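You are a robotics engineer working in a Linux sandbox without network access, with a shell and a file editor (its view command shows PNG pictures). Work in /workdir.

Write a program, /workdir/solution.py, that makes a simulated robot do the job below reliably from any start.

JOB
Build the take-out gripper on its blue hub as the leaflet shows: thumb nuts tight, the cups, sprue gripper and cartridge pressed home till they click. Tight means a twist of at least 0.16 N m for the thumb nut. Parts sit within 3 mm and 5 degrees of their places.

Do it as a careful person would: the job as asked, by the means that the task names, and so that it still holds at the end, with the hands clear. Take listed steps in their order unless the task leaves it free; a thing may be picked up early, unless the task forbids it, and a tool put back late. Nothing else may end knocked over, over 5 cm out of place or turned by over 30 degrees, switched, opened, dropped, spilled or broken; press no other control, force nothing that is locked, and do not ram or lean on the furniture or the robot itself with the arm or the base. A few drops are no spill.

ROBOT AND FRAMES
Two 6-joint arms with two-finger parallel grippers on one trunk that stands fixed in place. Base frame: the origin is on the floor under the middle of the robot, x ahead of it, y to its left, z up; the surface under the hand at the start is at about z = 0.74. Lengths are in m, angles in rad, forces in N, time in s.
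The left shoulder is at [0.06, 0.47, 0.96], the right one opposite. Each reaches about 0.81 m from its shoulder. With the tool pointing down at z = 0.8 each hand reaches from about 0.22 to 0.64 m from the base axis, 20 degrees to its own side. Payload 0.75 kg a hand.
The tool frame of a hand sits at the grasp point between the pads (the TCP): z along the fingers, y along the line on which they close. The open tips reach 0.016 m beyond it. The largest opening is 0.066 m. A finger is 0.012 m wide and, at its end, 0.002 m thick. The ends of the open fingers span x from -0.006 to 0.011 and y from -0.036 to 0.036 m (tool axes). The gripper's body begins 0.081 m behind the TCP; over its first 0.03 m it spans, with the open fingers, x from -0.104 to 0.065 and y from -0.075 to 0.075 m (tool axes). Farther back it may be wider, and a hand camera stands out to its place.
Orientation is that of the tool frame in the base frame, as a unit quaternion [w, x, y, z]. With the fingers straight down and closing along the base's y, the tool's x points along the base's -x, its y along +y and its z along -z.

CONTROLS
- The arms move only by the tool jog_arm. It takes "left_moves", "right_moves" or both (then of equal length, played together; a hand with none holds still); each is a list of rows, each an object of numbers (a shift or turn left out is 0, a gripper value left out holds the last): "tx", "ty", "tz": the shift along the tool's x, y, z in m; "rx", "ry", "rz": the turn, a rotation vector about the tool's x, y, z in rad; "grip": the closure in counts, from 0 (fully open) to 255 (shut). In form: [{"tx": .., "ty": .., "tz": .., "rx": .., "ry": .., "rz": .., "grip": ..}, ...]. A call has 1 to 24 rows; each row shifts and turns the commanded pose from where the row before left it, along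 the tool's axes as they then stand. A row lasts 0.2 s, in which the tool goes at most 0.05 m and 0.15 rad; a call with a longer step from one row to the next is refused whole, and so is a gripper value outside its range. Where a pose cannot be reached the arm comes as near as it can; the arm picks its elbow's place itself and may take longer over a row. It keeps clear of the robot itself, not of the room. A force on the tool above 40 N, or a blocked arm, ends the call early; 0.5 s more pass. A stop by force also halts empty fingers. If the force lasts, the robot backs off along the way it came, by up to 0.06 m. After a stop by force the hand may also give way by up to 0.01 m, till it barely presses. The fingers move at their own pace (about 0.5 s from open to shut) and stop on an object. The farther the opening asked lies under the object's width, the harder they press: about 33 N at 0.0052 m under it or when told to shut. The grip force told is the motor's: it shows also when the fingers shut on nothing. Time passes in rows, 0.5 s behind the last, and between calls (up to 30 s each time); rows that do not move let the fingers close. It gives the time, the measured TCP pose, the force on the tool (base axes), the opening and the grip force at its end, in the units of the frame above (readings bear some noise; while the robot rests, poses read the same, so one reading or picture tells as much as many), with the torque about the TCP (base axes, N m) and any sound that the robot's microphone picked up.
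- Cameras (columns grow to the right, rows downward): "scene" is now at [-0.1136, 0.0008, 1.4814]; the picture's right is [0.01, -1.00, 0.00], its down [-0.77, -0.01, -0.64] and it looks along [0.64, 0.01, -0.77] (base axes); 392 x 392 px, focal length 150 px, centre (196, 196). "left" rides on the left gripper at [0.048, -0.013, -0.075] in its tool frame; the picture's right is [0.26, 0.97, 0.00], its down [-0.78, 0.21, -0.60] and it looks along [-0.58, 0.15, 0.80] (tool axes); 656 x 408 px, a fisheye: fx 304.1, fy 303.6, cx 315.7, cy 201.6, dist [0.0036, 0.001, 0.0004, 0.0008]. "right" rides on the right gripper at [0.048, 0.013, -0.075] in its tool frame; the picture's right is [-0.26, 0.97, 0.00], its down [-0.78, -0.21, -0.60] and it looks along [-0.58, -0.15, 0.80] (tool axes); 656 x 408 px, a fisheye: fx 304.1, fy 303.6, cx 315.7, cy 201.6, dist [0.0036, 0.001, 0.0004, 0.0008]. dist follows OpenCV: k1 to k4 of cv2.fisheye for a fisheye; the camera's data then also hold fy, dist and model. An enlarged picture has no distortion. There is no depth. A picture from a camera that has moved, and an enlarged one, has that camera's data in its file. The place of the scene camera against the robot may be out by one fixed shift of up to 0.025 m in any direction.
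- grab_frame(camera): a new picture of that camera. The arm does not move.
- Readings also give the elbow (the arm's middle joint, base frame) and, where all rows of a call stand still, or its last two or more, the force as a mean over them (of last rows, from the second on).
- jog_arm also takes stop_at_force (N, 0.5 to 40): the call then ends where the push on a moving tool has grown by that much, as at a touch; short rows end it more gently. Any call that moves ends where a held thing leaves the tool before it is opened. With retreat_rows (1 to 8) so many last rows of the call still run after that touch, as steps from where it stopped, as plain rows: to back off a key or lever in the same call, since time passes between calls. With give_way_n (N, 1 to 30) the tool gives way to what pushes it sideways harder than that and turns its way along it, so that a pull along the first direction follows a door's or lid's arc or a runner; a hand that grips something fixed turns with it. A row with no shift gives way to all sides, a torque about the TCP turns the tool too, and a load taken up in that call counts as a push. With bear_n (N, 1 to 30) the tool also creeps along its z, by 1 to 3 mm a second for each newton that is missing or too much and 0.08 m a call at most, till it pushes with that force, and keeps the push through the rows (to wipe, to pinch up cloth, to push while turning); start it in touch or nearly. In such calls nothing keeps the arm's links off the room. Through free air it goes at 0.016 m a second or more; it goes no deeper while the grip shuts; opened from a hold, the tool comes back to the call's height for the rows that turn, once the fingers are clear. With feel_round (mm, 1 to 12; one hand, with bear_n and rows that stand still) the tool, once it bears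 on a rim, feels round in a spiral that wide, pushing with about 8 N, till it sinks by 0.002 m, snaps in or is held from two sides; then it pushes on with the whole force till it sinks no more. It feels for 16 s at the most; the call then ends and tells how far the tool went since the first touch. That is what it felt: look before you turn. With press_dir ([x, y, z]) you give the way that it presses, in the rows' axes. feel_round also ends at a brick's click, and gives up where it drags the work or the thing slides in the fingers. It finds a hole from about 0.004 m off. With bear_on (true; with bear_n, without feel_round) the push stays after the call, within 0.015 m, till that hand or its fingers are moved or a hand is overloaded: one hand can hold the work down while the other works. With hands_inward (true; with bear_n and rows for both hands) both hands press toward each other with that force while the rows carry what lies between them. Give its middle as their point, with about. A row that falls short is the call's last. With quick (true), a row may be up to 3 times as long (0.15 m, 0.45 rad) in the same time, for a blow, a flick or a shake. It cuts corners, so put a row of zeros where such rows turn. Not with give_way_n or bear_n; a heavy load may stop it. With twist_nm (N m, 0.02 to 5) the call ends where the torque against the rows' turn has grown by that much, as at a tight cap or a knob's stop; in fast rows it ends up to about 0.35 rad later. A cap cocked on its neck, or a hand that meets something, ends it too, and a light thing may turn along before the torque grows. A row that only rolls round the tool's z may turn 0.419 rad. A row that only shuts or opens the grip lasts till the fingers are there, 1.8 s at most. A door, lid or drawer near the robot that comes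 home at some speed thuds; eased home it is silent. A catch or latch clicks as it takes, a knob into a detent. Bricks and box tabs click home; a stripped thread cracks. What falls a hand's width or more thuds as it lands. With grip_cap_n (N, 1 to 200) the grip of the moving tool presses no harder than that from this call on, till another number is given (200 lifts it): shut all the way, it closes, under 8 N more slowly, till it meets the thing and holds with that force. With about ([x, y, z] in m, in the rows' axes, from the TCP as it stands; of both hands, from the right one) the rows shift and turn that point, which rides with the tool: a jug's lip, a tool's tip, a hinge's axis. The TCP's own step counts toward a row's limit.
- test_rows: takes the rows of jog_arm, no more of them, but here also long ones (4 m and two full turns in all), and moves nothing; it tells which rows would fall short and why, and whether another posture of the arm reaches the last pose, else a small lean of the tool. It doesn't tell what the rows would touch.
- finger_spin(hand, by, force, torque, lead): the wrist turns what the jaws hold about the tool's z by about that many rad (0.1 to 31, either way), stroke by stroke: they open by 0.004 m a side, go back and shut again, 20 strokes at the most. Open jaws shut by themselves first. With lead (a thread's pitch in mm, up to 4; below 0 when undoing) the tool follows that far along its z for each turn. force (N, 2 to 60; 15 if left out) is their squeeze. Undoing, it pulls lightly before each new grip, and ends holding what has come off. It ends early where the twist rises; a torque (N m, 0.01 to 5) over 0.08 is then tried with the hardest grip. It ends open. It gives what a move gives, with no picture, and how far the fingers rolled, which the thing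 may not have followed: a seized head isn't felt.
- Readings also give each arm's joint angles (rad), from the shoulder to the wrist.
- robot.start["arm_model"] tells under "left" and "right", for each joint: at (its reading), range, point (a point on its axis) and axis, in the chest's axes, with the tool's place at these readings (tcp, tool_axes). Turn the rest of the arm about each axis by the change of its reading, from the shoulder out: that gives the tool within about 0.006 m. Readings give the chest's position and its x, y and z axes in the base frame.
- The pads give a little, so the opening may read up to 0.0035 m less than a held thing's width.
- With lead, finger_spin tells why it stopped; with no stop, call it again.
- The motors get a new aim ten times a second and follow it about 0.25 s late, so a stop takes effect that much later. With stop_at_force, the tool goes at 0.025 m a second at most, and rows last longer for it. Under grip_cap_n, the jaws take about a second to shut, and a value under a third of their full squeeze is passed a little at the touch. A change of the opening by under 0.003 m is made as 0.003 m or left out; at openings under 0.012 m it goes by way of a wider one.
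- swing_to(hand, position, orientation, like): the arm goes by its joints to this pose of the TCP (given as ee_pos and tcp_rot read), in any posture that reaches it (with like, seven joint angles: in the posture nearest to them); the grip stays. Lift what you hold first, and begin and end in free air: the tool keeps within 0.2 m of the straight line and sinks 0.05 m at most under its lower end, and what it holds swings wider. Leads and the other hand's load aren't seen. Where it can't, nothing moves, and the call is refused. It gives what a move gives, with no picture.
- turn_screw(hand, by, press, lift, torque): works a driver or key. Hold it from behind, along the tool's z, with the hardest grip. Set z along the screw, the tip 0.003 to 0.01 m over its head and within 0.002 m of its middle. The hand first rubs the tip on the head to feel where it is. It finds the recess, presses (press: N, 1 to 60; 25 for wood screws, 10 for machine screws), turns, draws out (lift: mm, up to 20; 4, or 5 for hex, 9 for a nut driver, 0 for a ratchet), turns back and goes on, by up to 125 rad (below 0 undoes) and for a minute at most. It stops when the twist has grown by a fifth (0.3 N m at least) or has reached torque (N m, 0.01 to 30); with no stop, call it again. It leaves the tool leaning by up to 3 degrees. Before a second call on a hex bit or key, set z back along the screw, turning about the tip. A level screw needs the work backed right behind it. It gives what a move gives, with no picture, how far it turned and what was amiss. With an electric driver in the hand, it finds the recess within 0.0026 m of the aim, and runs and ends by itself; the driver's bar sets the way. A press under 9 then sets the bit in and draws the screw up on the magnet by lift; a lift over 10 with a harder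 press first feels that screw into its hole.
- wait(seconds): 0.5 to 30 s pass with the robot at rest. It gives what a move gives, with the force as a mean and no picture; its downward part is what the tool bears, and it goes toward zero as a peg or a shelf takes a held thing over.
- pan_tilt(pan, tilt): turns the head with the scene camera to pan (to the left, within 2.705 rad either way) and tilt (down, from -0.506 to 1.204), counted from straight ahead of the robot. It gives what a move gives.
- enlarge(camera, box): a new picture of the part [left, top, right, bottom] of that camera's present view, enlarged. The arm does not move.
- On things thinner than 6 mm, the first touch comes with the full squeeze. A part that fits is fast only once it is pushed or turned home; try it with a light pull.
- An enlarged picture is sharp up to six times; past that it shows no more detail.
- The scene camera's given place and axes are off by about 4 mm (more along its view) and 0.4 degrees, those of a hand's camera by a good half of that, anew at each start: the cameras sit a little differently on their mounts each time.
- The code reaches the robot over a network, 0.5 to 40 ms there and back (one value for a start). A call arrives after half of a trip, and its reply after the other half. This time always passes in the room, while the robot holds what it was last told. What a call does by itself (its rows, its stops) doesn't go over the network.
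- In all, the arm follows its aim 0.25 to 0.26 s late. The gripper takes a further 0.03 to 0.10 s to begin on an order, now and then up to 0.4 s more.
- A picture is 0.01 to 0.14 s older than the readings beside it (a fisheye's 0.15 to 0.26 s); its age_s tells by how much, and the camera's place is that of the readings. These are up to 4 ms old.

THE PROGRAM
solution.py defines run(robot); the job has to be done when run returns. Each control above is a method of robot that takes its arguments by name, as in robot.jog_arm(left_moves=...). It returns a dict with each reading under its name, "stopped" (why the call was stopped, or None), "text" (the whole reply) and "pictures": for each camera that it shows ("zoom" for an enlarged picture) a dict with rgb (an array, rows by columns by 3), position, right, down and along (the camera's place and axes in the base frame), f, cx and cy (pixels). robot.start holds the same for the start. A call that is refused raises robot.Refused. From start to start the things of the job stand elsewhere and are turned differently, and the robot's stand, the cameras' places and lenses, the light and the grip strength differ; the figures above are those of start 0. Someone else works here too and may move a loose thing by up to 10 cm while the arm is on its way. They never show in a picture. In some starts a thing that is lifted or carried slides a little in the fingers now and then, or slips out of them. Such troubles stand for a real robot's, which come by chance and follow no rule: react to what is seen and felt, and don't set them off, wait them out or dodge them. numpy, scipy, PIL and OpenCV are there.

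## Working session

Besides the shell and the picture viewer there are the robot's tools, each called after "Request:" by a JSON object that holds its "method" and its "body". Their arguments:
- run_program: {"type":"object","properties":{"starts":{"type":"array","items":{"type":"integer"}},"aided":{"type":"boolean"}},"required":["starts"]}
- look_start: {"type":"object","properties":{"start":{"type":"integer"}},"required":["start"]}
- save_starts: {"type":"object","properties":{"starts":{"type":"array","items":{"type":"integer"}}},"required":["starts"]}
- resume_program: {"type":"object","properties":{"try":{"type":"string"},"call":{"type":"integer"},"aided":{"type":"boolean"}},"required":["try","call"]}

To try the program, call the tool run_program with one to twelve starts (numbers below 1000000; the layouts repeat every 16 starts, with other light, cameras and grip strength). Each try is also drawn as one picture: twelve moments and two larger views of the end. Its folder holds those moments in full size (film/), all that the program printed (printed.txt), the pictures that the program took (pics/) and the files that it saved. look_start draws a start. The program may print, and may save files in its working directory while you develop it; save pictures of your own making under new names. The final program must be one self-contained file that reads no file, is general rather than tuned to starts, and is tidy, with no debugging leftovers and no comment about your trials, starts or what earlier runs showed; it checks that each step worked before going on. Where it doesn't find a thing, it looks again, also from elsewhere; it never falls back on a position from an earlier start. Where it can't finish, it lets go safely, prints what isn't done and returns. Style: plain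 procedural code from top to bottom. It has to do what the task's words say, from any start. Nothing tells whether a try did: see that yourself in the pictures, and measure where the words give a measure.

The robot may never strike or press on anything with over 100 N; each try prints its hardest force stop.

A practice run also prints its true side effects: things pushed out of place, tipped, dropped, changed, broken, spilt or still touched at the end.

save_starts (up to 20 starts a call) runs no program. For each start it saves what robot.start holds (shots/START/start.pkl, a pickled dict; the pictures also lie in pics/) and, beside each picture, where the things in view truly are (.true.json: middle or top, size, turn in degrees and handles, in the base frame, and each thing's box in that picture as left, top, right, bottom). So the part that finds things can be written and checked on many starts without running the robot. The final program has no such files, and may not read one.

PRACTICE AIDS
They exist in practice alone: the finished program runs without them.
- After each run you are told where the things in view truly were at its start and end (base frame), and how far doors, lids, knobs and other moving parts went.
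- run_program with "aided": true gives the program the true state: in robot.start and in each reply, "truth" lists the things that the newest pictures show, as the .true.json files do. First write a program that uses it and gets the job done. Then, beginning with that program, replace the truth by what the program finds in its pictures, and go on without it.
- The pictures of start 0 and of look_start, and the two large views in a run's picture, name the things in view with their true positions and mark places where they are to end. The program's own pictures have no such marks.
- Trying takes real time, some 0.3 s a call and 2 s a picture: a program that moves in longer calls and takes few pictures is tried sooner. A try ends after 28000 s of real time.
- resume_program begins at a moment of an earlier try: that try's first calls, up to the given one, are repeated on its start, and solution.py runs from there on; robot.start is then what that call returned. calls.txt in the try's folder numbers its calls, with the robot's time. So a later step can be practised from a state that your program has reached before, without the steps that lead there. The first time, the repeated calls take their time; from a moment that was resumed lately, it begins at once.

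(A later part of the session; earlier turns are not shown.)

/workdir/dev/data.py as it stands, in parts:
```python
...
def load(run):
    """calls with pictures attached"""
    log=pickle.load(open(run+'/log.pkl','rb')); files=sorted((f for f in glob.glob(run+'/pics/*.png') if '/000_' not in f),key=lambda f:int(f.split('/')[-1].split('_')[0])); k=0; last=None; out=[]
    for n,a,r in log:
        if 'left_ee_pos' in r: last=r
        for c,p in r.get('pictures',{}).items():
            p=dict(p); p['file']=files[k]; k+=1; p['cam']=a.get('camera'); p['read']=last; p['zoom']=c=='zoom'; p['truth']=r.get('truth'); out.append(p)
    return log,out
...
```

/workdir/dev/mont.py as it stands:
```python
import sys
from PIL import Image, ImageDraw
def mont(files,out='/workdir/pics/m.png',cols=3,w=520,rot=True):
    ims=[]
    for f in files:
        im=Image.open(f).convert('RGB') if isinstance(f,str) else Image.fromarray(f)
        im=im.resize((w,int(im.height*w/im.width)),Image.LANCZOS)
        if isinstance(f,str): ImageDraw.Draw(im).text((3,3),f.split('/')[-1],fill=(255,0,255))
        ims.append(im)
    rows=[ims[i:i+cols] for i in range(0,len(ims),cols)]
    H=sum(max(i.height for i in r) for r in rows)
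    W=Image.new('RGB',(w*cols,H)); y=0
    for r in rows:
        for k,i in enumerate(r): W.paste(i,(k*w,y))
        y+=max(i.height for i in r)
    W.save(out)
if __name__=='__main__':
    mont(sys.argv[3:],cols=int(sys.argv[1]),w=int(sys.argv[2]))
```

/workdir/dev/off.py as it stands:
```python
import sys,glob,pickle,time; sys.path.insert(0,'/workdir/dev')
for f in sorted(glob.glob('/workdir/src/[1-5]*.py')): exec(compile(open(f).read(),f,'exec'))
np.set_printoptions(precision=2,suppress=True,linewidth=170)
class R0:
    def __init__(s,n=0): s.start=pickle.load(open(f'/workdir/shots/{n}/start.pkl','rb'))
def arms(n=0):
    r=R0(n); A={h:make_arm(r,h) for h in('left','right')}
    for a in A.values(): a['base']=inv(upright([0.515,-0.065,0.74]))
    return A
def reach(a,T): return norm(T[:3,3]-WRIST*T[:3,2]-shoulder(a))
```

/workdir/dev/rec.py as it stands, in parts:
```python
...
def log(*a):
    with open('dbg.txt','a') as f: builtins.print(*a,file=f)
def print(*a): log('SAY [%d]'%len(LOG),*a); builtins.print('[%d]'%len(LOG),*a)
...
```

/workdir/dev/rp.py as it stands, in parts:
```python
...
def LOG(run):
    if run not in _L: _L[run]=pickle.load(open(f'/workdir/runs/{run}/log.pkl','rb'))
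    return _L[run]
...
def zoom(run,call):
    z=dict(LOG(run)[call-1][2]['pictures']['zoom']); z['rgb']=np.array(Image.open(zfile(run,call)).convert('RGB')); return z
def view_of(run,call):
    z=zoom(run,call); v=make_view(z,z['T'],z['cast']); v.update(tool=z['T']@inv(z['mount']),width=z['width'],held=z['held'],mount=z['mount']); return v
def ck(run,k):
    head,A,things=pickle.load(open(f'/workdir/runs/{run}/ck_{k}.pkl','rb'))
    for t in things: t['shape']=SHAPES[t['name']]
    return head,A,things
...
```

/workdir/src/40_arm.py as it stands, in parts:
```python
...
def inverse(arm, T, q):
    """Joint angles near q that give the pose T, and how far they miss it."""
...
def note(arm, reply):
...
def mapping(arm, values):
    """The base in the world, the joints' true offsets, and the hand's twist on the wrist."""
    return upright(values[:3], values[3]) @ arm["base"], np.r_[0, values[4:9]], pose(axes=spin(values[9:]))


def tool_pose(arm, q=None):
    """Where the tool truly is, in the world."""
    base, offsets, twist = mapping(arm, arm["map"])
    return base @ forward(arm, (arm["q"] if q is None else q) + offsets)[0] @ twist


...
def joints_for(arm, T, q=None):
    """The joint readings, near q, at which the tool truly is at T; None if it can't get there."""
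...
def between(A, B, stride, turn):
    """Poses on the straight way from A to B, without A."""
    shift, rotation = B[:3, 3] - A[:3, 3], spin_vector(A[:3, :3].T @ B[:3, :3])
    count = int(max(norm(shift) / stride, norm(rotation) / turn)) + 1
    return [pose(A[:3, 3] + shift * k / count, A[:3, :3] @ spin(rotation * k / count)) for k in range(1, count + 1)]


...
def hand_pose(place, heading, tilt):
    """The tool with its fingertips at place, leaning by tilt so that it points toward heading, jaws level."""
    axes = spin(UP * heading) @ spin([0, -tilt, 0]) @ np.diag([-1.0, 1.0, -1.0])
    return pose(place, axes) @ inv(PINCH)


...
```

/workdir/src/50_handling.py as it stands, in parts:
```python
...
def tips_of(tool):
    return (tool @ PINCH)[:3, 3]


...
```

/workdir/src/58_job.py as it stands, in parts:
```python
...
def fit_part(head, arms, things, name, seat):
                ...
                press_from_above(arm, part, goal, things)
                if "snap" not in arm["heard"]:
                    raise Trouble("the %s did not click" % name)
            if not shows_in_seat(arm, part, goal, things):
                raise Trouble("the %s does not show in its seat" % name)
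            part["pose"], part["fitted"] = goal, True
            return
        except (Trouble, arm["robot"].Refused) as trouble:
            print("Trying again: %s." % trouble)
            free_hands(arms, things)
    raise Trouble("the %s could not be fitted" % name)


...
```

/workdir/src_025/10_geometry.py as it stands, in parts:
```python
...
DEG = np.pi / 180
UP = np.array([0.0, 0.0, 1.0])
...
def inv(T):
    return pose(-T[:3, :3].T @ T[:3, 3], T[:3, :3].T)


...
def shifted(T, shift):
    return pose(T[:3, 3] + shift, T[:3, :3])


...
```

```bash
cd /workdir && ls runs/028*/ | head; cat runs/028*/dbg.txt | tail -90
```

```text
runs/028_start14/:
calls.txt
dbg.txt
film
film.png
log.pkl
pics
printed.txt
solution.py

q0 [ 0.76  0.98  0.48 -0.11  1.44  0.43] mrad per mm [  0.    11.97 -24.18   0.17  12.14  -1.34]
swing    wrist [0, 2, 2, 2, 2, 2, 2, 2, 2, 2, 2, 2] 
         elbow [20, 14, 14, 13, 13, 13, 12, 12, 12, 11, 11, 11] 
         j0 [-4, -3, -3, -3, -3, -3, -3, -3, -3, -3, -3, -3]
wait     wrist [2, 2, 3, 3] 
         elbow [10, 10, 9, 8] 
         j0 [-3, -3, -3, -2]
zero     wrist [3, 2, 2, 2, 2, 3, 3, 3, 3, 3, 3, 3, 3, 3, 3, 3] 
         elbow [8, 8, 8, 8, 8, 7, 7, 7, 7, 7, 7, 7, 7, 7, 7, 7] 
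         j0 [-2, -2, -2, -2, -2, -2, -2, -2, -2, -2, -1, -1, -1, -1, -1, -1]
small    wrist [8, 8, 7, 8, -1, 3, 5, 5, 13, 8, 8, 8, 8, 8, 8, 8, 8, 7, 7, 8, 6, 5, 5, 4, 4, 12, 12, 11, 1, 7] 
         elbow [4, 4, 4, 2, 12, 14, 0, 1, -7, -5, -5, -5, -5, -5, -5, -3, -3, -3, -3, -3, -1, 4, 2, 3, 3, -1, -1, -2, 7, 6] 
         j0 [-1, -1, -1, -1, -1, -1, -1, -1, -1, -1, -1, -1, -1, -1, -1, -1, 0, 0, 0, 0, 0, 0, 0, 0, 0, -1, -1, 0, 0, 0]
swing    wrist [6, 6, 6, 6] 
         elbow [5, 5, 6, 6] 
         j0 [0, 0, 0, 0]
sent     wrist [7, 7, 1, 2, 0, 0, 4, 4, 2, 1, 3, 10, 3, 2, 8, 9, 5, 3, 3, 3, 1, 2, 3, 2, 15, 14, 18, 15, 12, 11] 
         elbow [1, 4, 6, 12, 10, 10, 9, 9, 9, 7, 11, 0, 6, 5, 4, 1, 6, 6, 9, 6, 8, 13, 6, 7, -6, -10, -14, -12, -7, -2] 
         j0 [0, 0, 0, -1, 0, 0, 0, 0, 0, 0, 0, 0, 0, 0, 0, 0, 0, 0, 0, 0, 0, 0, 0, 0, 0, 0, 0, 0, 0, -1]
swing    wrist [11, 11, 11, 11] 
         elbow [-2, -2, -2, -2] 
         j0 [-1, -1, -1, -1]
far      wrist [-3, 15, 2, 2, -9, 14, 3, -16, -2, 1, -6, -1, 9, 16, -7, 8] 
         elbow [26, -12, 12, 6, 29, -18, 12, 47, 30, 17, 27, 23, 1, -9, 30, 7] 
         j0 [-1, -5, 2, -2, -3, -3, -3, -4, -1, -3, -2, -1, -1, 0, 0, -1]
zero     wrist [8, 8, 7, 8, 7, 7, 7, 7] 
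         elbow [7, 6, 6, 6, 5, 5, 5, 5] 
         j0 [-1, -1, -1, -1, -1, -1, -1, -1]
swing    wrist [10, 10, 10, 9, 10, 9] 
         elbow [0, 0, -1, -1, -1, -2] 
         j0 [-1, -1, -1, 0, 0, 0]
END 148 real 96 cpu 1
q0 [ 0.76  0.98  0.48 -0.11  1.44  0.43] mrad per mm [  0.    11.98 -24.19   0.17  12.14  -1.33]
swing    wrist [2, 2, 2, 2, 2, 2, 2, 2, 2, 3, 3, 3] 
         elbow [19, 17, 17, 17, 16, 16, 16, 16, 16, 14, 14, 14] 
         j0 [-2, -2, -2, -2, -2, -2, -2, -2, -2, -2, -2, -2]
wait     wrist [3, 2, 3, 3] 
         elbow [13, 13, 13, 13] 
         j0 [-2, -1, -1, -1]
zero     wrist [3, 3, 3, 3, 3, 3, 3, 3, 3, 3, 3, 3, 3, 3, 3, 3] 
         elbow [13, 13, 12, 12, 12, 11, 11, 11, 11, 11, 11, 11, 11, 10, 10, 10] 
         j0 [-1, -1, -1, -1, -1, -1, -1, -1, -1, -1, -1, -1, -1, -1, -1, -1]
small    wrist [3, 6, 12, 11, 5, 10, 17, 17, 5, 8, 6, 0, -2, 1, 4, 7, 13, 5, 7, -1, 9, 0, 2, 10, 10, 10, 10, 7, 14, 12] 
         elbow [10, 6, -1, -1, 2, 0, -12, -13, 3, -3, 1, 11, 16, 14, 8, 6, -2, 5, 0, 12, 3, 12, 8, 0, 0, -1, -2, -1, -10, -6] 
         j0 [-1, -1, -1, -1, -1, -1, -1, -1, -1, -1, -1, -1, -1, -1, -1, 0, -1, 0, 0, 0, 0, 0, 0, 0, 0, 0, 0, 0, 0, 0]
swing    wrist [10, 10, 10, 10] 
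         elbow [-6, -6, -5, -5] 
         j0 [0, 0, 0, 0]
sent     wrist [17, 8, 13, 16, 7, 14, 8, 10, 18, 17, 4, -3, 9, 4, 13, 8, 10, 10, 6, 7, 6, -1, 1, -1, 1, 2, 9, 29, 14, 21] 
         elbow [-18, -7, -9, -13, 3, -7, -5, -4, -18, -18, 5, 20, 3, 3, -3, -2, -2, -2, 1, 2, 3, 13, 12, 12, 17, 15, 1, -38, -16, -23] 
         j0 [0, 0, 0, 0, 0, 0, 0, 0, 0, 0, 0, 0, 0, 0, 0, 0, 0, 0, 0, 0, 0, 0, 0, 0, 0, 0, 0, -1, 0, 0]
swing    wrist [15, 15, 14, 14] 
         elbow [-18, -18, -16, -16] 
         j0 [0, 0, 0, 0]
far      wrist [-8, 17, -20, 28, 7, -9, 34, 44, 25, 48, -15, 29, 17, 7, 10, 29] 
         elbow [38, -3, 65, -37, 1, 34, -48, -79, -32, -69, 45, -23, -10, -2, 3, -44] 
         j0 [-2, -3, 3, 3, -3, -5, -4, 2, -2, -10, -6, -2, -3, -5, -2, 2]
zero     wrist [29, 29, 29, 29, 29, 30, 30, 29] 
         elbow [-44, -44, -45, -46, -46, -47, -47, -47] 
         j0 [2, 2, 2, 2, 2, 2, 3, 3]
swing    wrist [8, 7, 7, 7, 7, 7] 
         elbow [-5, -4, -3, -3, -2, -2] 
         j0 [3, 3, 3, 3, 3, 3]
END 148 real 98 cpu 1
```

```bash
cd /workdir && cat runs/02[567]_*/dbg.txt | grep -o "stopped: .*" | sed 's/[0-9.]\+/N/g' | sort | uniq -c | sort -rn | head -20; grep -h REFUSED runs/02[5678]_*/dbg.txt | sed 's/[0-9.]\+/N/g' | sort | uniq -c; grep -n "swing_to" runs/028_start14/calls.txt | head -8; for r in runs/02[567]_*; do echo "$r: $(grep -h 'SAY' $r/dbg.txt | grep -i 'left the\|leaves\|left its\|slip' | sed 's/Trying again: //' | cut -c1-90 | tr '\n' '|')"; done
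```

```text
    205 stopped: stopped in row N (right hand): the torque grew by the amount asked; the commanded pose is now the measured one
     10 stopped: stopped in row N (right hand): the held thing left the tool; the commanded pose is now the measured one
      5 stopped: stopped in row N (right hand): the held thing left the tool; the commanded pose is now the measured oneN
      4 stopped: stopped in row N (left hand): the held thing left the tool; the commanded pose is now the measured oneN
      4 stopped: stopped in row N (left hand): the held thing left the tool; the commanded pose is now the measured one
1:1 2.0 s swing_to
2:2 3.5 s swing_to
3:3 6.1 s swing_to
4:4 6.8 s swing_to
5:5 7.5 s swing_to
6:6 8.3 s swing_to
7:7 9.0 s swing_to
8:8 9.8 s swing_to
runs/025_start0: 
runs/025_start1: 
runs/025_start2: 
runs/025_start3: 
runs/026_start10: 
runs/026_start11: 
runs/026_start12: 
runs/026_start13: 
runs/026_start14: 
runs/026_start15: 
runs/026_start4: SAY [159] the right hand was stopped: stopped in row 3 (right hand): the held thing left t|
runs/026_start5: 
runs/026_start6: SAY [661] the suction cup has left the fingers.|SAY [685] the suction cup has left the fingers.|
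runs/026_start7: SAY [79] the left hand was stopped: stopped in row 4 (left hand): the held thing left the |SAY [771] the suction cup has left the fingers.|
runs/026_start8: 
runs/026_start9: 
runs/027_start10: SAY [474] the left hand was stopped: stopped in row 4 (left hand): the held thing left the|
runs/027_start11: 
runs/027_start12: 
runs/027_start14: SAY [84] the cup rail has left the fingers.|
runs/027_start32: SAY [174] the left hand was stopped: stopped in row 7 (left hand): the held thing left the|SAY [896] the right hand was stopped: stopped in row 1 (right hand): the held thing left t|
runs/027_start33: SAY [961] the right hand was stopped: stopped in row 5 (right hand): the held thing left t|
runs/027_start34: 
runs/027_start5: 
runs/027_start6: SAY [115] the right hand was stopped: stopped in row 6 (right hand): the held thing left t|
runs/027_start7: 
runs/027_start8: SAY [836] the right hand was stopped: stopped in row 4 (right hand): the held thing left t|
runs/027_start9: SAY [158] the left hand was stopped: stopped in row 4 (left hand): the held thing left the|
```

```bash
cd /workdir && for r in runs/02[567]_*; do grep -H -B1 -A1 "stopped: .*left the tool" $r/dbg.txt | grep -v SAY | cut -c1-190 | sed 's/runs.//; s/.dbg.txt//; s/the commanded pose is now the measured one//'; done | head -90
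```

```text
026_start4-  rail [ 0.37  1.13 -0.43  0.    0.05  0.01] [0.8 0.8 8.2]
026_start4:   [158] jog_arm stopped: stopped in row 3 (right hand): the held thing left the tool; 
026_start4-  [168] survey 14
026_start7-closed 0.0133 33.3 [0.1  0.59 1.01] [ 4.28 -2.34 -0.14]
026_start7:   [78] jog_arm stopped: stopped in row 4 (left hand): the held thing left the tool; 
026_start7-  [92] survey 14
027_start10-closed 0.0223 32.9 [ 0.9  -0.22  0.05] [ 3.78 -3.28  0.03]
027_start10:   [473] jog_arm stopped: stopped in row 4 (left hand): the held thing left the tool; 
027_start10-  lost thumb nut 0.00 [-20.39 122.96  -0.5    0.     0.     0.  ]
027_start14-  [794] locate suction cup 0.98 [ 0.13 -0.18 -0.25  0.    0.   -0.  ]
027_start14:   [798] jog_arm stopped: stopped in row 2 (right hand): the held thing left the tool; 
027_start14-closed 0.0248 33.4 [ 0.71  0.38 -0.36] [-2.91 -1.03  2.22]
027_start32-  [172] grip cup rail 0.94 [-1.28  0.26 -0.02  0.34  0.99 -0.12]
027_start32:   [173] jog_arm stopped: stopped in row 7 (left hand): the held thing left the tool; 
027_start32-  lost cup rail 0.04 [ 76.24 192.61  -1.51   0.     0.     2.4 ]
--
027_start32-  [894] grip suction cup 0.56 [ 0.95  2.23 -2.02  5.62 -4.52 -0.19]
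027_start32:   [895] jog_arm stopped: stopped in row 1 (right hand): the held thing left the tool; 
027_start32-     free 0.56 [ 0.21 -0.2   0.54  0.84 -0.76  0.05]
027_start33-  stroke 0 [ 42.71   0.59 101.69] h 33.9 [ 0.4 -0.4 -2.9] [ 0.14 -0.03 -0.03] 0.0222 33.1 5.78
027_start33:   [431] jog_arm stopped: stopped in row 3 (right hand): the held thing left the tool; 
027_start33-  stroke 1 [ 42.24   2.09 107.21] h 57.8 [4.4 4.1 0.6] [-0.06  0.06  0.05] 0.0 23.4 5.87
--
027_start33-  [757] locate suction cup 0.98 [-0.04  0.02 -0.1   0.    0.   -0.  ]
027_start33:   [762] jog_arm stopped: stopped in row 3 (right hand): the held thing left the tool; 
027_start33-closed 0.0261 18.5 [2.04 0.96 0.82] [-1.79 -0.54  0.12]
--
027_start33-AGAIN
027_start33:   [960] jog_arm stopped: stopped in row 5 (right hand): the held thing left the tool; 
027_start33-  [975] survey 13
027_start6-  [113] grip cup rail 0.74 [-0.73  0.03 -0.05  0.15 -0.32  0.39]
027_start6:   [114] jog_arm stopped: stopped in row 6 (right hand): the held thing left the tool; 
027_start6-  lost cup rail 0.01 [37.88 -2.3  66.    0.    0.    1.67]
027_start7-  stroke 2 [-42.06  -0.    96.87] h 111.3 [-4.8 -6.4  1.1] [ 0.13 -0.21  0.1 ] 0.0224 33.1 6.15
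027_start7:   [724] jog_arm stopped: stopped in row 6 (right hand): the held thing left the tool; 
027_start7-  stroke 3 [-28.12  12.71 103.37] h 45.1 [-4.1 -5.1 -1.6] [0.05 0.01 0.  ] 0.0 22.6 6.22
027_start8-closed 0.024 4.8 [ 0.63 -0.24 -0.17] [0.2  0.27 2.43]
027_start8:   [835] jog_arm stopped: stopped in row 4 (right hand): the held thing left the tool; 
027_start8-  lost suction cup 0.00 [  35.14 -228.66    9.88    0.      0.      0.  ]
027_start9-closed 0.0133 32.9 [ 0.26 -0.58  0.3 ] [-3.82  2.44  2.28]
027_start9:   [157] jog_arm stopped: stopped in row 4 (left hand): the held thing left the tool; 
027_start9-  [170] survey 13
--
027_start9-  [962] locate suction cup 0.98 [-0.27  0.27  0.13  0.    0.   -0.  ]
027_start9:   [965] jog_arm stopped: stopped in row 2 (right hand): the held thing left the tool; 
027_start9-closed 0.0251 18.4 [ 0.12 -0.25 -0.74] [-0.3  -0.6   2.13]
```

```bash
cd /workdir && for r in 026_start6 026_start7 026_start10; do echo == $r; grep -n "SAY" runs/$r/dbg.txt | cut -c1-140 | head -8; done; ls runs/026_start6 | grep survey | tail -8;  ls runs/026_start7 | grep survey | tail -8; ls runs/026_start10 | grep survey | tail -4
```

```text
== 026_start6
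266:SAY [661] Trying again: the suction cup has left the fingers.
276:SAY [685] Trying again: the suction cup has left the fingers.
309:SAY [739] Trying again: the suction cup is not where it was.
315:SAY [752] Trying again: the suction cup is not where it was.
321:SAY [765] Trying again: the suction cup is not where it was.
327:SAY [778] Trying again: the suction cup is not where it was.
333:SAY [791] Trying again: the suction cup is not where it was.
339:SAY [804] Trying again: the suction cup is not where it was.
== 026_start7
39:SAY [79] Trying again: the left hand was stopped: stopped in row 4 (left hand): the held thing left the tool; the commanded pose is now t
298:SAY [771] Trying again: the suction cup has left the fingers.
307:SAY [791] Trying again: the suction cup is not where it was.
313:SAY [806] Trying again: the suction cup is not where it was.
339:SAY [855] Trying again: the suction cup is not where it was.
345:SAY [870] Trying again: the suction cup is not where it was.
351:SAY [885] Trying again: the suction cup is not where it was.
357:SAY [900] Trying again: the suction cup is not where it was.
== 026_start10
147:SAY [358] Trying again: the thumb nut does not show in its seat.
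423:SAY [889] Trying again: the vacuum cartridge did not click.
428:SAY [902] Trying again: there is no way to take a vacuum cartridge.
433:SAY [911] Trying again: there is no way to take a vacuum cartridge.
438:SAY [920] Trying again: there is no way to take a vacuum cartridge.
443:SAY [929] Trying again: there is no way to take a vacuum cartridge.
448:SAY [938] Trying again: there is no way to take a vacuum cartridge.
453:SAY [947] Trying again: there is no way to take a vacuum cartridge.
d0761_survey.jpg
d0774_survey.jpg
d0787_survey.jpg
d0800_survey.jpg
d0813_survey.jpg
d0826_survey.jpg
d0839_survey.jpg
d0852_survey.jpg
d0941_survey.jpg
d0944_survey.jpg
d0948_survey.jpg
d0963_survey.jpg
d0966_survey.jpg
d0970_survey.jpg
d0980_survey.jpg
d0995_survey.jpg
d0971_survey.jpg
d0974_survey.jpg
d0977_survey.jpg
d0987_survey.jpg
```

```bash
cd /workdir && sed -n 255,280p runs/026_start6/dbg.txt | cut -c1-170; echo; sed -n 288,300p runs/026_start7/dbg.txt | cut -c1-170; cat dev/t42.py; python3 - <<'E'
import pickle
for run,lo,hi in (('026_start6',652,668),('026_start6',678,690),('026_start7',762,776)):
    L=pickle.load(open(f'/workdir/runs/{run}/log.pkl','rb'))
    print(run,[(i+1,L[i][0][:3],L[i][2].get('right_gripper_width'),L[i][2].get('right_finger_force')) for i in range(lo,hi) if 'right_gripper_width' in L[i][2]])
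E
```

```text
     press 20 [-0.26 -0.18 -0.  ] [-1.69 -0.15 13.12] 0.0273
   [639] heard snap
     press 24 [ 0.    0.03 -0.91] [ 0.45  1.5  16.86] 0.0273
  [643] seat suction cup 0.98 [-0.41  0.38 -0.66  0.    0.   -0.  ]
CHECKPOINT 6 643 None real 1087 cpu 92
  [652] survey 14
plan suction cup [(np.float64(10.1), True), (np.float64(10.1), True)] right m7.1 c8.0 y0 t12 h20>50 start [ 0.03 -0.22] goal [-0.04  0.04  0.12]
  [656] locate suction cup 0.98 [-0.27 -0.61 -0.55  0.    0.   -0.  ]
  [658] locate suction cup 0.99 [-0.29 -0.15 -0.17  0.    0.    0.  ]
closed 0.027 33.3 [-0.61  0.19 -0.94] [-0.69  0.09  2.41]
lifted 0.0221 [-0.9 -0.4 -2.1]
SAY [661] Trying again: the suction cup has left the fingers.
     free 0.28 [ 0.38  1.1  -0.3  -2.23  0.71  0.39]
  [663] grip suction cup 0.21 [-0.03  0.43  0.47  0.    0.   -0.  ]
down [ 0.75  0.94 -0.21  0.08  0.04 -0.04] [-0.6 -0.1  4.3]
  [675] survey 14
plan suction cup [(np.float64(10.1), True), (np.float64(10.1), True)] right m7.1 c8.0 y0 t12 h20>50 start [ 0.03 -0.22] goal [-0.04  0.04  0.12]
  [679] locate suction cup 0.98 [-0.82 -0.42  0.24  0.    0.   -0.  ]
  [681] locate suction cup 0.97 [-0.65 -0.3  -0.55  0.    0.   -0.  ]
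closed 0.027 32.6 [-1.08 -0.6  -0.81] [2.71 0.96 0.56]
lifted 0.0185 [-0.7  1.1 -2.5]
SAY [685] Trying again: the suction cup has left the fingers.
     free 0.42 [ 2.75  4.92 -5.21  6.68 -6.4  -1.96]
  [687] grip suction cup 0.42 [ 2.75  4.92 -5.21  6.68 -6.4  -1.96]
down [ 3.    1.67  5.82  0.47 -0.63 -0.26] [-2.7 -0.8  9.8]
  lost suction cup 0.18 [  32.91 -222.4     8.97    0.      0.     -0.  ]

   [747] heard snap
     press 36 [ 0.24  0.56 -0.55] [ 9.6   7.16 18.96] 0.0273
  [751] seat suction cup 0.98 [ 1.16  1.13 -0.25  0.    0.   -0.  ]
CHECKPOINT 6 751 None real 1155 cpu 108
  [762] survey 14
plan suction cup [(np.float64(10.1), True), (np.float64(10.1), True)] right m7.1 c7.9 y0 t12 h20>50 start [ 0.07 -0.27] goal [-0.04  0.04  0.12]
  [766] locate suction cup 0.98 [ 0.25 -0.18  0.45  0.    0.    0.  ]
  [768] locate suction cup 0.98 [ 0.32 -0.33  0.59  0.    0.    0.  ]
closed 0.0269 33.3 [ 0.43 -0.2  -0.81] [1.21 0.35 1.9 ]
lifted 0.0199 [-0.5  0.5 -2.4]
SAY [771] Trying again: the suction cup has left the fingers.
     free 0.35 [ 0.41  3.2   5.36  1.23  0.17 -0.16]
  [773] grip suction cup 0.35 [-0.02  2.95  6.22 -0.   -0.    0.  ]
import re,glob,sys
import numpy as np
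np.set_printoptions(precision=1,suppress=True,linewidth=200)
def nums(s): return [float(v) for v in re.findall(r'-?\d+\.\d*',s)]
for d in sorted(glob.glob(sys.argv[1])):
  t0=open(d+'/dbg.txt').read(); out=[]
  for step in (2,3):
    if 'CHECKPOINT %d'%step not in t0: continue
    t=t0.split('CHECKPOINT %d'%step)[1].split('CHECKPOINT')[0]
    z=np.array([nums(l)[2] for l in t.split('\n') if l.startswith('  stroke')])
    if len(z): out.append('%d z %s'%(len(z),np.percentile(z,[0,20,50,80,100])))
  cups=[l for k in (4,5,6,7) if 'CHECKPOINT %d'%k in t0 for l in t0.split('CHECKPOINT %d'%k)[1].split('CHECKPOINT')[0].split('\n') if l.startswith('closed') or l.startswith('lifted')]
  print(d[5:].ljust(12),*out,' '.join('%s%.1f/%.0f'%('' if l[0]=='c' else '>',nums(l)[0]*1000,nums(l)[1]) for l in cups))
026_start6 [(653, 'jog', 0.0424, 0.0), (654, 'jog', 0.0424, 0.0), (655, 'jog', 0.0424, 0.0), (657, 'jog', 0.0424, 0.2), (659, 'jog', 0.0424, 0.0), (660, 'jog', 0.027, 33.3), (661, 'jog', 0.0221, 29.4), (662, 'jog', 0.0185, 33.3), (664, 'jog', 0.026, 32.9), (665, 'jog', 0.0341, 0.1), (666, 'jog', 0.0341, 0.1), (667, 'jog', 0.0341, 0.1), (668, 'jog', 0.0341, 0.1)]
026_start6 [(680, 'jog', 0.0421, 0.1), (682, 'jog', 0.0421, 0.1), (683, 'jog', 0.0421, 0.1), (684, 'jog', 0.027, 32.6), (685, 'jog', 0.0185, 32.7), (686, 'jog', 0.0182, 33.3), (688, 'jog', 0.0185, 32.4), (689, 'jog', 0.0263, 0.1), (690, 'jog', 0.0263, 0.0)]
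026_start7 [(763, 'jog', 0.0423, 0.0), (764, 'jog', 0.0423, 0.1), (765, 'jog', 0.0423, 0.1), (767, 'jog', 0.0423, 0.0), (769, 'jog', 0.0423, 0.1), (770, 'jog', 0.0269, 33.3), (771, 'jog', 0.0199, 29.4), (772, 'jog', 0.0182, 32.8), (774, 'jog', 0.0182, 33.4), (775, 'jog', 0.0262, 0.0), (776, 'jog', 0.0262, 0.1)]
```

```bash
cd /workdir && python3 - <<'E'
exec(open('/workdir/dev/rp.py').read())
ims=[]
for run,call in (('026_start6',663),('026_start6',687),('026_start7',773),('026_start6',658)):
    z=zoom(run,call)['rgb']; ims.append(cv2.resize((255*(z/255)**0.7).astype(np.uint8),(500,int(500*z.shape[0]/z.shape[1]))))
h=max(i.shape[0] for i in ims); im=np.hstack([np.pad(i,((0,h-i.shape[0]),(0,0),(0,0))) for i in ims])
Image.fromarray(im).save('/tmp/a.png')
E
```

```text
(no output)
```

View /tmp/a.png

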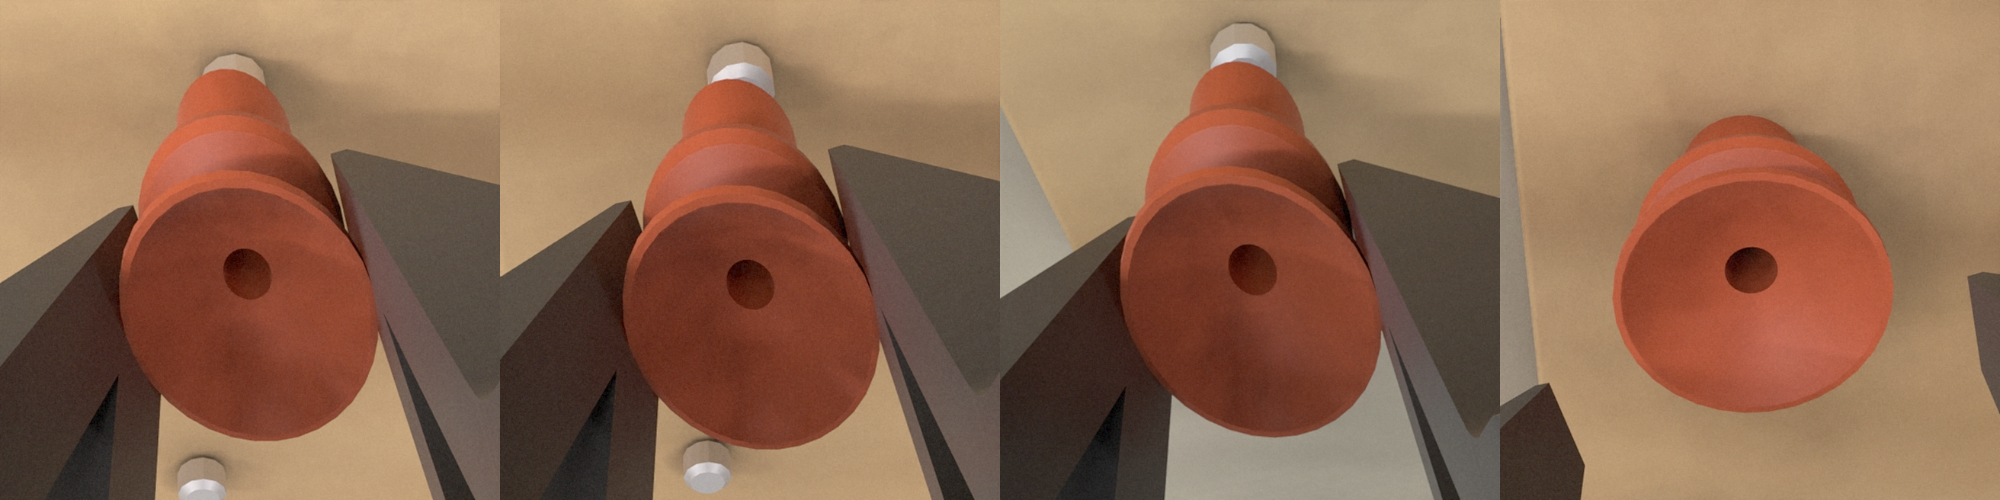

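```bash
cd /workdir && grep -n "SAY\|^plan\|CHECK" runs/027_start12/dbg.txt | cut -c1-200 | head -16; grep -n -B6 "SAY" runs/027_start12/dbg.txt | head -30 | cut -c1-160; cat dev/off.py
```

```text
31:CHECKPOINT 0 67 92.1 real 160 cpu 24
33:plan cup rail [(-997.0, True), (np.float64(3.6), False), (np.float64(-699.3), False), (-997.0, True), (np.float64(4.0), False), (np.float64(-1.0), False)] left m7.7 c7.7 y44 t0 h-57>-40 start [0.02
44:plan cup rail [(-997.0, True), (np.float64(3.3), False), (np.float64(-699.4), False), (np.float64(5.4), True)] right m2.4 c3.0 y0 t27 h99>90 start [-0.19  0.11] goal [0.04 0.   0.07]
75:CHECKPOINT 1 154 None real 306 cpu 42
77:plan cup rail [(-997.0, True), (np.float64(6.5), False), (np.float64(-698.1), False)] left m6.8 c7.8 y44 t15 h-42>-60 start [0.1 0.2] goal [-0.22  0.11  0.  ]
88:plan cup rail [(np.float64(9.3), True)] right m6.3 c5.7 y0 t0 h69>90 start [-0.22  0.11] goal [-0.04  0.    0.07]
109:CHECKPOINT 2 230 None real 397 cpu 53
111:plan thumb nut [(np.float64(8.0), True), (-997.0, True), (np.float64(5.9), False), (np.float64(-698.5), False)] right m5.0 c5.5 y0 t18 h60>60 start [-0.14  0.1 ] goal [0.04 0.   0.09]
216:CHECKPOINT 3 525 None real 767 cpu 67
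218:plan thumb nut [(-997.0, True), (np.float64(7.6), False), (np.float64(-697.7), False)] left m7.8 c7.8 y0 t0 h-30>-50 start [-0.04  0.25] goal [-0.16  0.11  0.  ]
229:plan thumb nut [(np.float64(10.5), True)] right m7.5 c7.3 y0 t0 h60>50 start [-0.16  0.11] goal [-0.04  0.    0.09]
232:SAY [580] Trying again: the right hand cannot reach its next pose.
234:plan thumb nut [(np.float64(10.5), True)] right m7.5 c7.3 y0 t0 h60>50 start [-0.16  0.11] goal [-0.04  0.    0.09]
237:SAY [599] Trying again: the right hand cannot reach its next pose.
239:plan thumb nut [(np.float64(10.5), True)] right m7.5 c7.3 y0 t0 h60>50 start [-0.16  0.11] goal [-0.04  0.    0.09]
242:SAY [618] Trying again: the right hand cannot reach its next pose.
226-  [557] grip thumb nut 0.89 [ 0.22 -0.    0.17 -0.   -0.    0.  ]
227-down [-0.07  0.63 -0.71  0.19  0.1  -0.03] [-0.6  0.1  6.1]
228-  [572] survey 13
229-plan thumb nut [(np.float64(10.5), True)] right m7.5 c7.3 y0 t0 h60>50 start [-0.16  0.11] goal [-0.04  0.    0.09]
230-  [577] locate thumb nut 0.79 [-0.03  0.87  1.07  0.    0.   -0.  ]
231-  [580] locate thumb nut 0.76 [ 0.09  0.2  -0.79  0.    0.   -0.  ]
232:SAY [580] Trying again: the right hand cannot reach its next pose.
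233-  [591] survey 13
234-plan thumb nut [(np.float64(10.5), True)] right m7.5 c7.3 y0 t0 h60>50 start [-0.16  0.11] goal [-0.04  0.    0.09]
235-  [596] locate thumb nut 0.83 [ 0.16  0.95  0.73  0.    0.   -0.  ]
236-  [599] locate thumb nut 0.78 [ 0.14  0.27 -0.54  0.    0.   -0.  ]
237:SAY [599] Trying again: the right hand cannot reach its next pose.
238-  [610] survey 13
239-plan thumb nut [(np.float64(10.5), True)] right m7.5 c7.3 y0 t0 h60>50 start [-0.16  0.11] goal [-0.04  0.    0.09]
240-  [615] locate thumb nut 0.80 [ 0.35  0.81  0.76  0.    0.   -0.  ]
241-  [618] locate thumb nut 0.78 [ 0.04  0.41 -0.82  0.    0.   -0.  ]
242:SAY [618] Trying again: the right hand cannot reach its next pose.
243-  [629] survey 13
244-plan thumb nut [(np.float64(10.5), True)] right m7.5 c7.3 y0 t0 h60>50 start [-0.16  0.11] goal [-0.04  0.    0.09]
245-  [634] locate thumb nut 0.82 [ 0.32  1.12  0.62  0.    0.   -0.  ]
246-  [637] locate thumb nut 0.72 [-0.28  0.06 -0.31  0.    0.   -0.  ]
247:SAY [637] Trying again: the right hand cannot reach its next pose.
248-  [648] survey 13
249-plan thumb nut [(np.float64(10.5), True)] right m7.5 c7.3 y0 t0 h60>50 start [-0.16  0.11] goal [-0.04  0.    0.09]
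250-  [653] locate thumb nut 0.88 [ 0.49  1.05  0.04  0.    0.   -0.  ]
251-  [656] locate thumb nut 0.75 [-0.14  0.26 -0.35  0.    0.   -0.  ]
252:SAY [656] Trying again: the right hand cannot reach its next pose.
253-  [667] survey 13
254-plan thumb nut [(np.float64(10.5), True)] right m7.5 c7.3 y0 t0 h60>50 start [-0.16  0.11] goal [-0.04  0.    0.09]
255-  [672] locate thumb nut 0.80 [ 0.21  0.98  0.41  0.    0.   -0.  ]
import sys,glob,pickle,time; sys.path.insert(0,'/workdir/dev')
for f in sorted(glob.glob('/workdir/src/[1-5]*.py')): exec(compile(open(f).read(),f,'exec'))
np.set_printoptions(precision=2,suppress=True,linewidth=170)
class R0:
    def __init__(s,n=0): s.start=pickle.load(open(f'/workdir/shots/{n}/start.pkl','rb'))
def arms(n=0):
    r=R0(n); A={h:make_arm(r,h) for h in('left','right')}
    for a in A.values(): a['base']=inv(upright([0.515,-0.065,0.74]))
    return A
def reach(a,T): return norm(T[:3,3]-WRIST*T[:3,2]-shoulder(a))
```

```bash
cd /workdir && python3 - <<'E'
exec(open('/workdir/dev/rp.py').read())
np.set_printoptions(precision=3)
head,A,things=ck('027_start12',3); a=A['right']; L=LOG('027_start12')
for c in (577,578,579,580):
    if 'right_ee_pos' in L[c-1][2]: note(a,L[c-1][2]); print(c,L[c-1][0],a['q'],tips_of(tool_pose(a)),reach(a,tool_pose(a)))
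print(a['map'],a['bias'])
T=tool_pose(a)
for dz in (0,0.005,0.01,0.02,0.025): 
    X=shifted(T,-UP*dz); print(reach(a,X),joints_for(a,X,a['q']))
nut=[t for t in things if t['name']=='thumb nut']
for e in (0.25,0.3,0.35,0.4,0.5):
    q=a['q'].copy(); q[2]=e; print(e,reach(a,tool_pose(a,q)))
v=view_of('027_start12',580)
print(tips_of(v['tool']))
E
```

```text
578 jog_arm [ 1.037  1.112  0.616  0.04   1.38  -0.046] [-0.158  0.112  0.038] 0.5925847084567293
579 wait [ 1.037  1.112  0.617  0.04   1.379 -0.046] [-0.158  0.112  0.037] 0.5925250965407737
[ 0.012  0.002 -0.001  0.007  0.001 -0.001 -0.041  0.008  0.048 -0.     0.     0.001] [[ 0.001  0.002 -0.01  -0.001  0.001 -0.001]
 [-0.001  0.004  0.001  0.     0.006  0.002]]
0.5925250965407737 [ 1.037  1.112  0.617  0.04   1.379 -0.046]
0.5922723608754251 [ 1.037  1.119  0.62   0.04   1.369 -0.046]
0.5920617441477252 [ 1.037  1.125  0.624  0.04   1.359 -0.046]
0.591767038399267 [ 1.037  1.14   0.628  0.04   1.34  -0.046]
0.591683012399491 [ 1.037  1.148  0.63   0.04   1.33  -0.046]
0.25 0.605535693133035
0.3 0.6049526350457723
0.35 0.6039915369388024
0.4 0.6026529996378504
0.5 0.5988471900159331
[-0.158  0.112  0.037]
```

```bash
cd /workdir && python3 - <<'E'
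exec(open('/workdir/dev/rp.py').read())
np.set_printoptions(precision=4)
head,A,things=ck('027_start12',3); a=A['right']; L=LOG('027_start12')
note(a,L[578][2]); print(a['range'])
T=hand_pose([-0.158,0.112,0.009],60*DEG,0)
for X in between(tool_pose(a),T,0.005,0.1):
    base, offsets, twist = mapping(a, a["map"])
    print(reach(a,X),joints_for(a,X,a['q']),inverse(a,inv(base)@X@inv(twist),a['q']+offsets))
E
```

```text
[[-3.0543  3.0543]
 [-1.8151  1.2217]
 [ 0.0349  3.1067]
 [-3.0543  3.0543]
 [-1.8326  2.1991]
 [-3.0543  3.0543]]
0.5931404578234223 [ 1.037   1.1251  0.6066  0.0403  1.3805 -0.0464] (array([ 1.037 ,  1.1258,  0.6056, -0.0009,  1.389 ,  0.0017]), np.float64(2.0171313216965636e-08))
0.593793970658296 [ 1.037   1.1384  0.5959  0.0404  1.3823 -0.0471] (array([ 1.037 ,  1.1391,  0.5948, -0.0008,  1.3908,  0.001 ]), np.float64(2.250504060608005e-07))
0.5944855835098187 [ 1.037   1.1522  0.5842  0.0405  1.3846 -0.0478] (array([ 1.037 ,  1.1529,  0.5831, -0.0007,  1.393 ,  0.0003]), np.float64(1.0830298029645968e-06))
0.5952152377465916 [ 1.037   1.1666  0.5714  0.0407  1.3874 -0.0485] (array([ 1.037 ,  1.1672,  0.5703, -0.0006,  1.3958, -0.0004]), np.float64(1.9651154453681485e-09))
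0.5959828677173892 None (array([ 1.037 ,  1.1821,  0.5564, -0.0004,  1.3992, -0.0011]), np.float64(6.683212497304858e-09))
0.5967884008332599 None (array([ 1.037 ,  1.1976,  0.5413, -0.0003,  1.4033, -0.0018]), np.float64(2.1814649489582116e-08))
```

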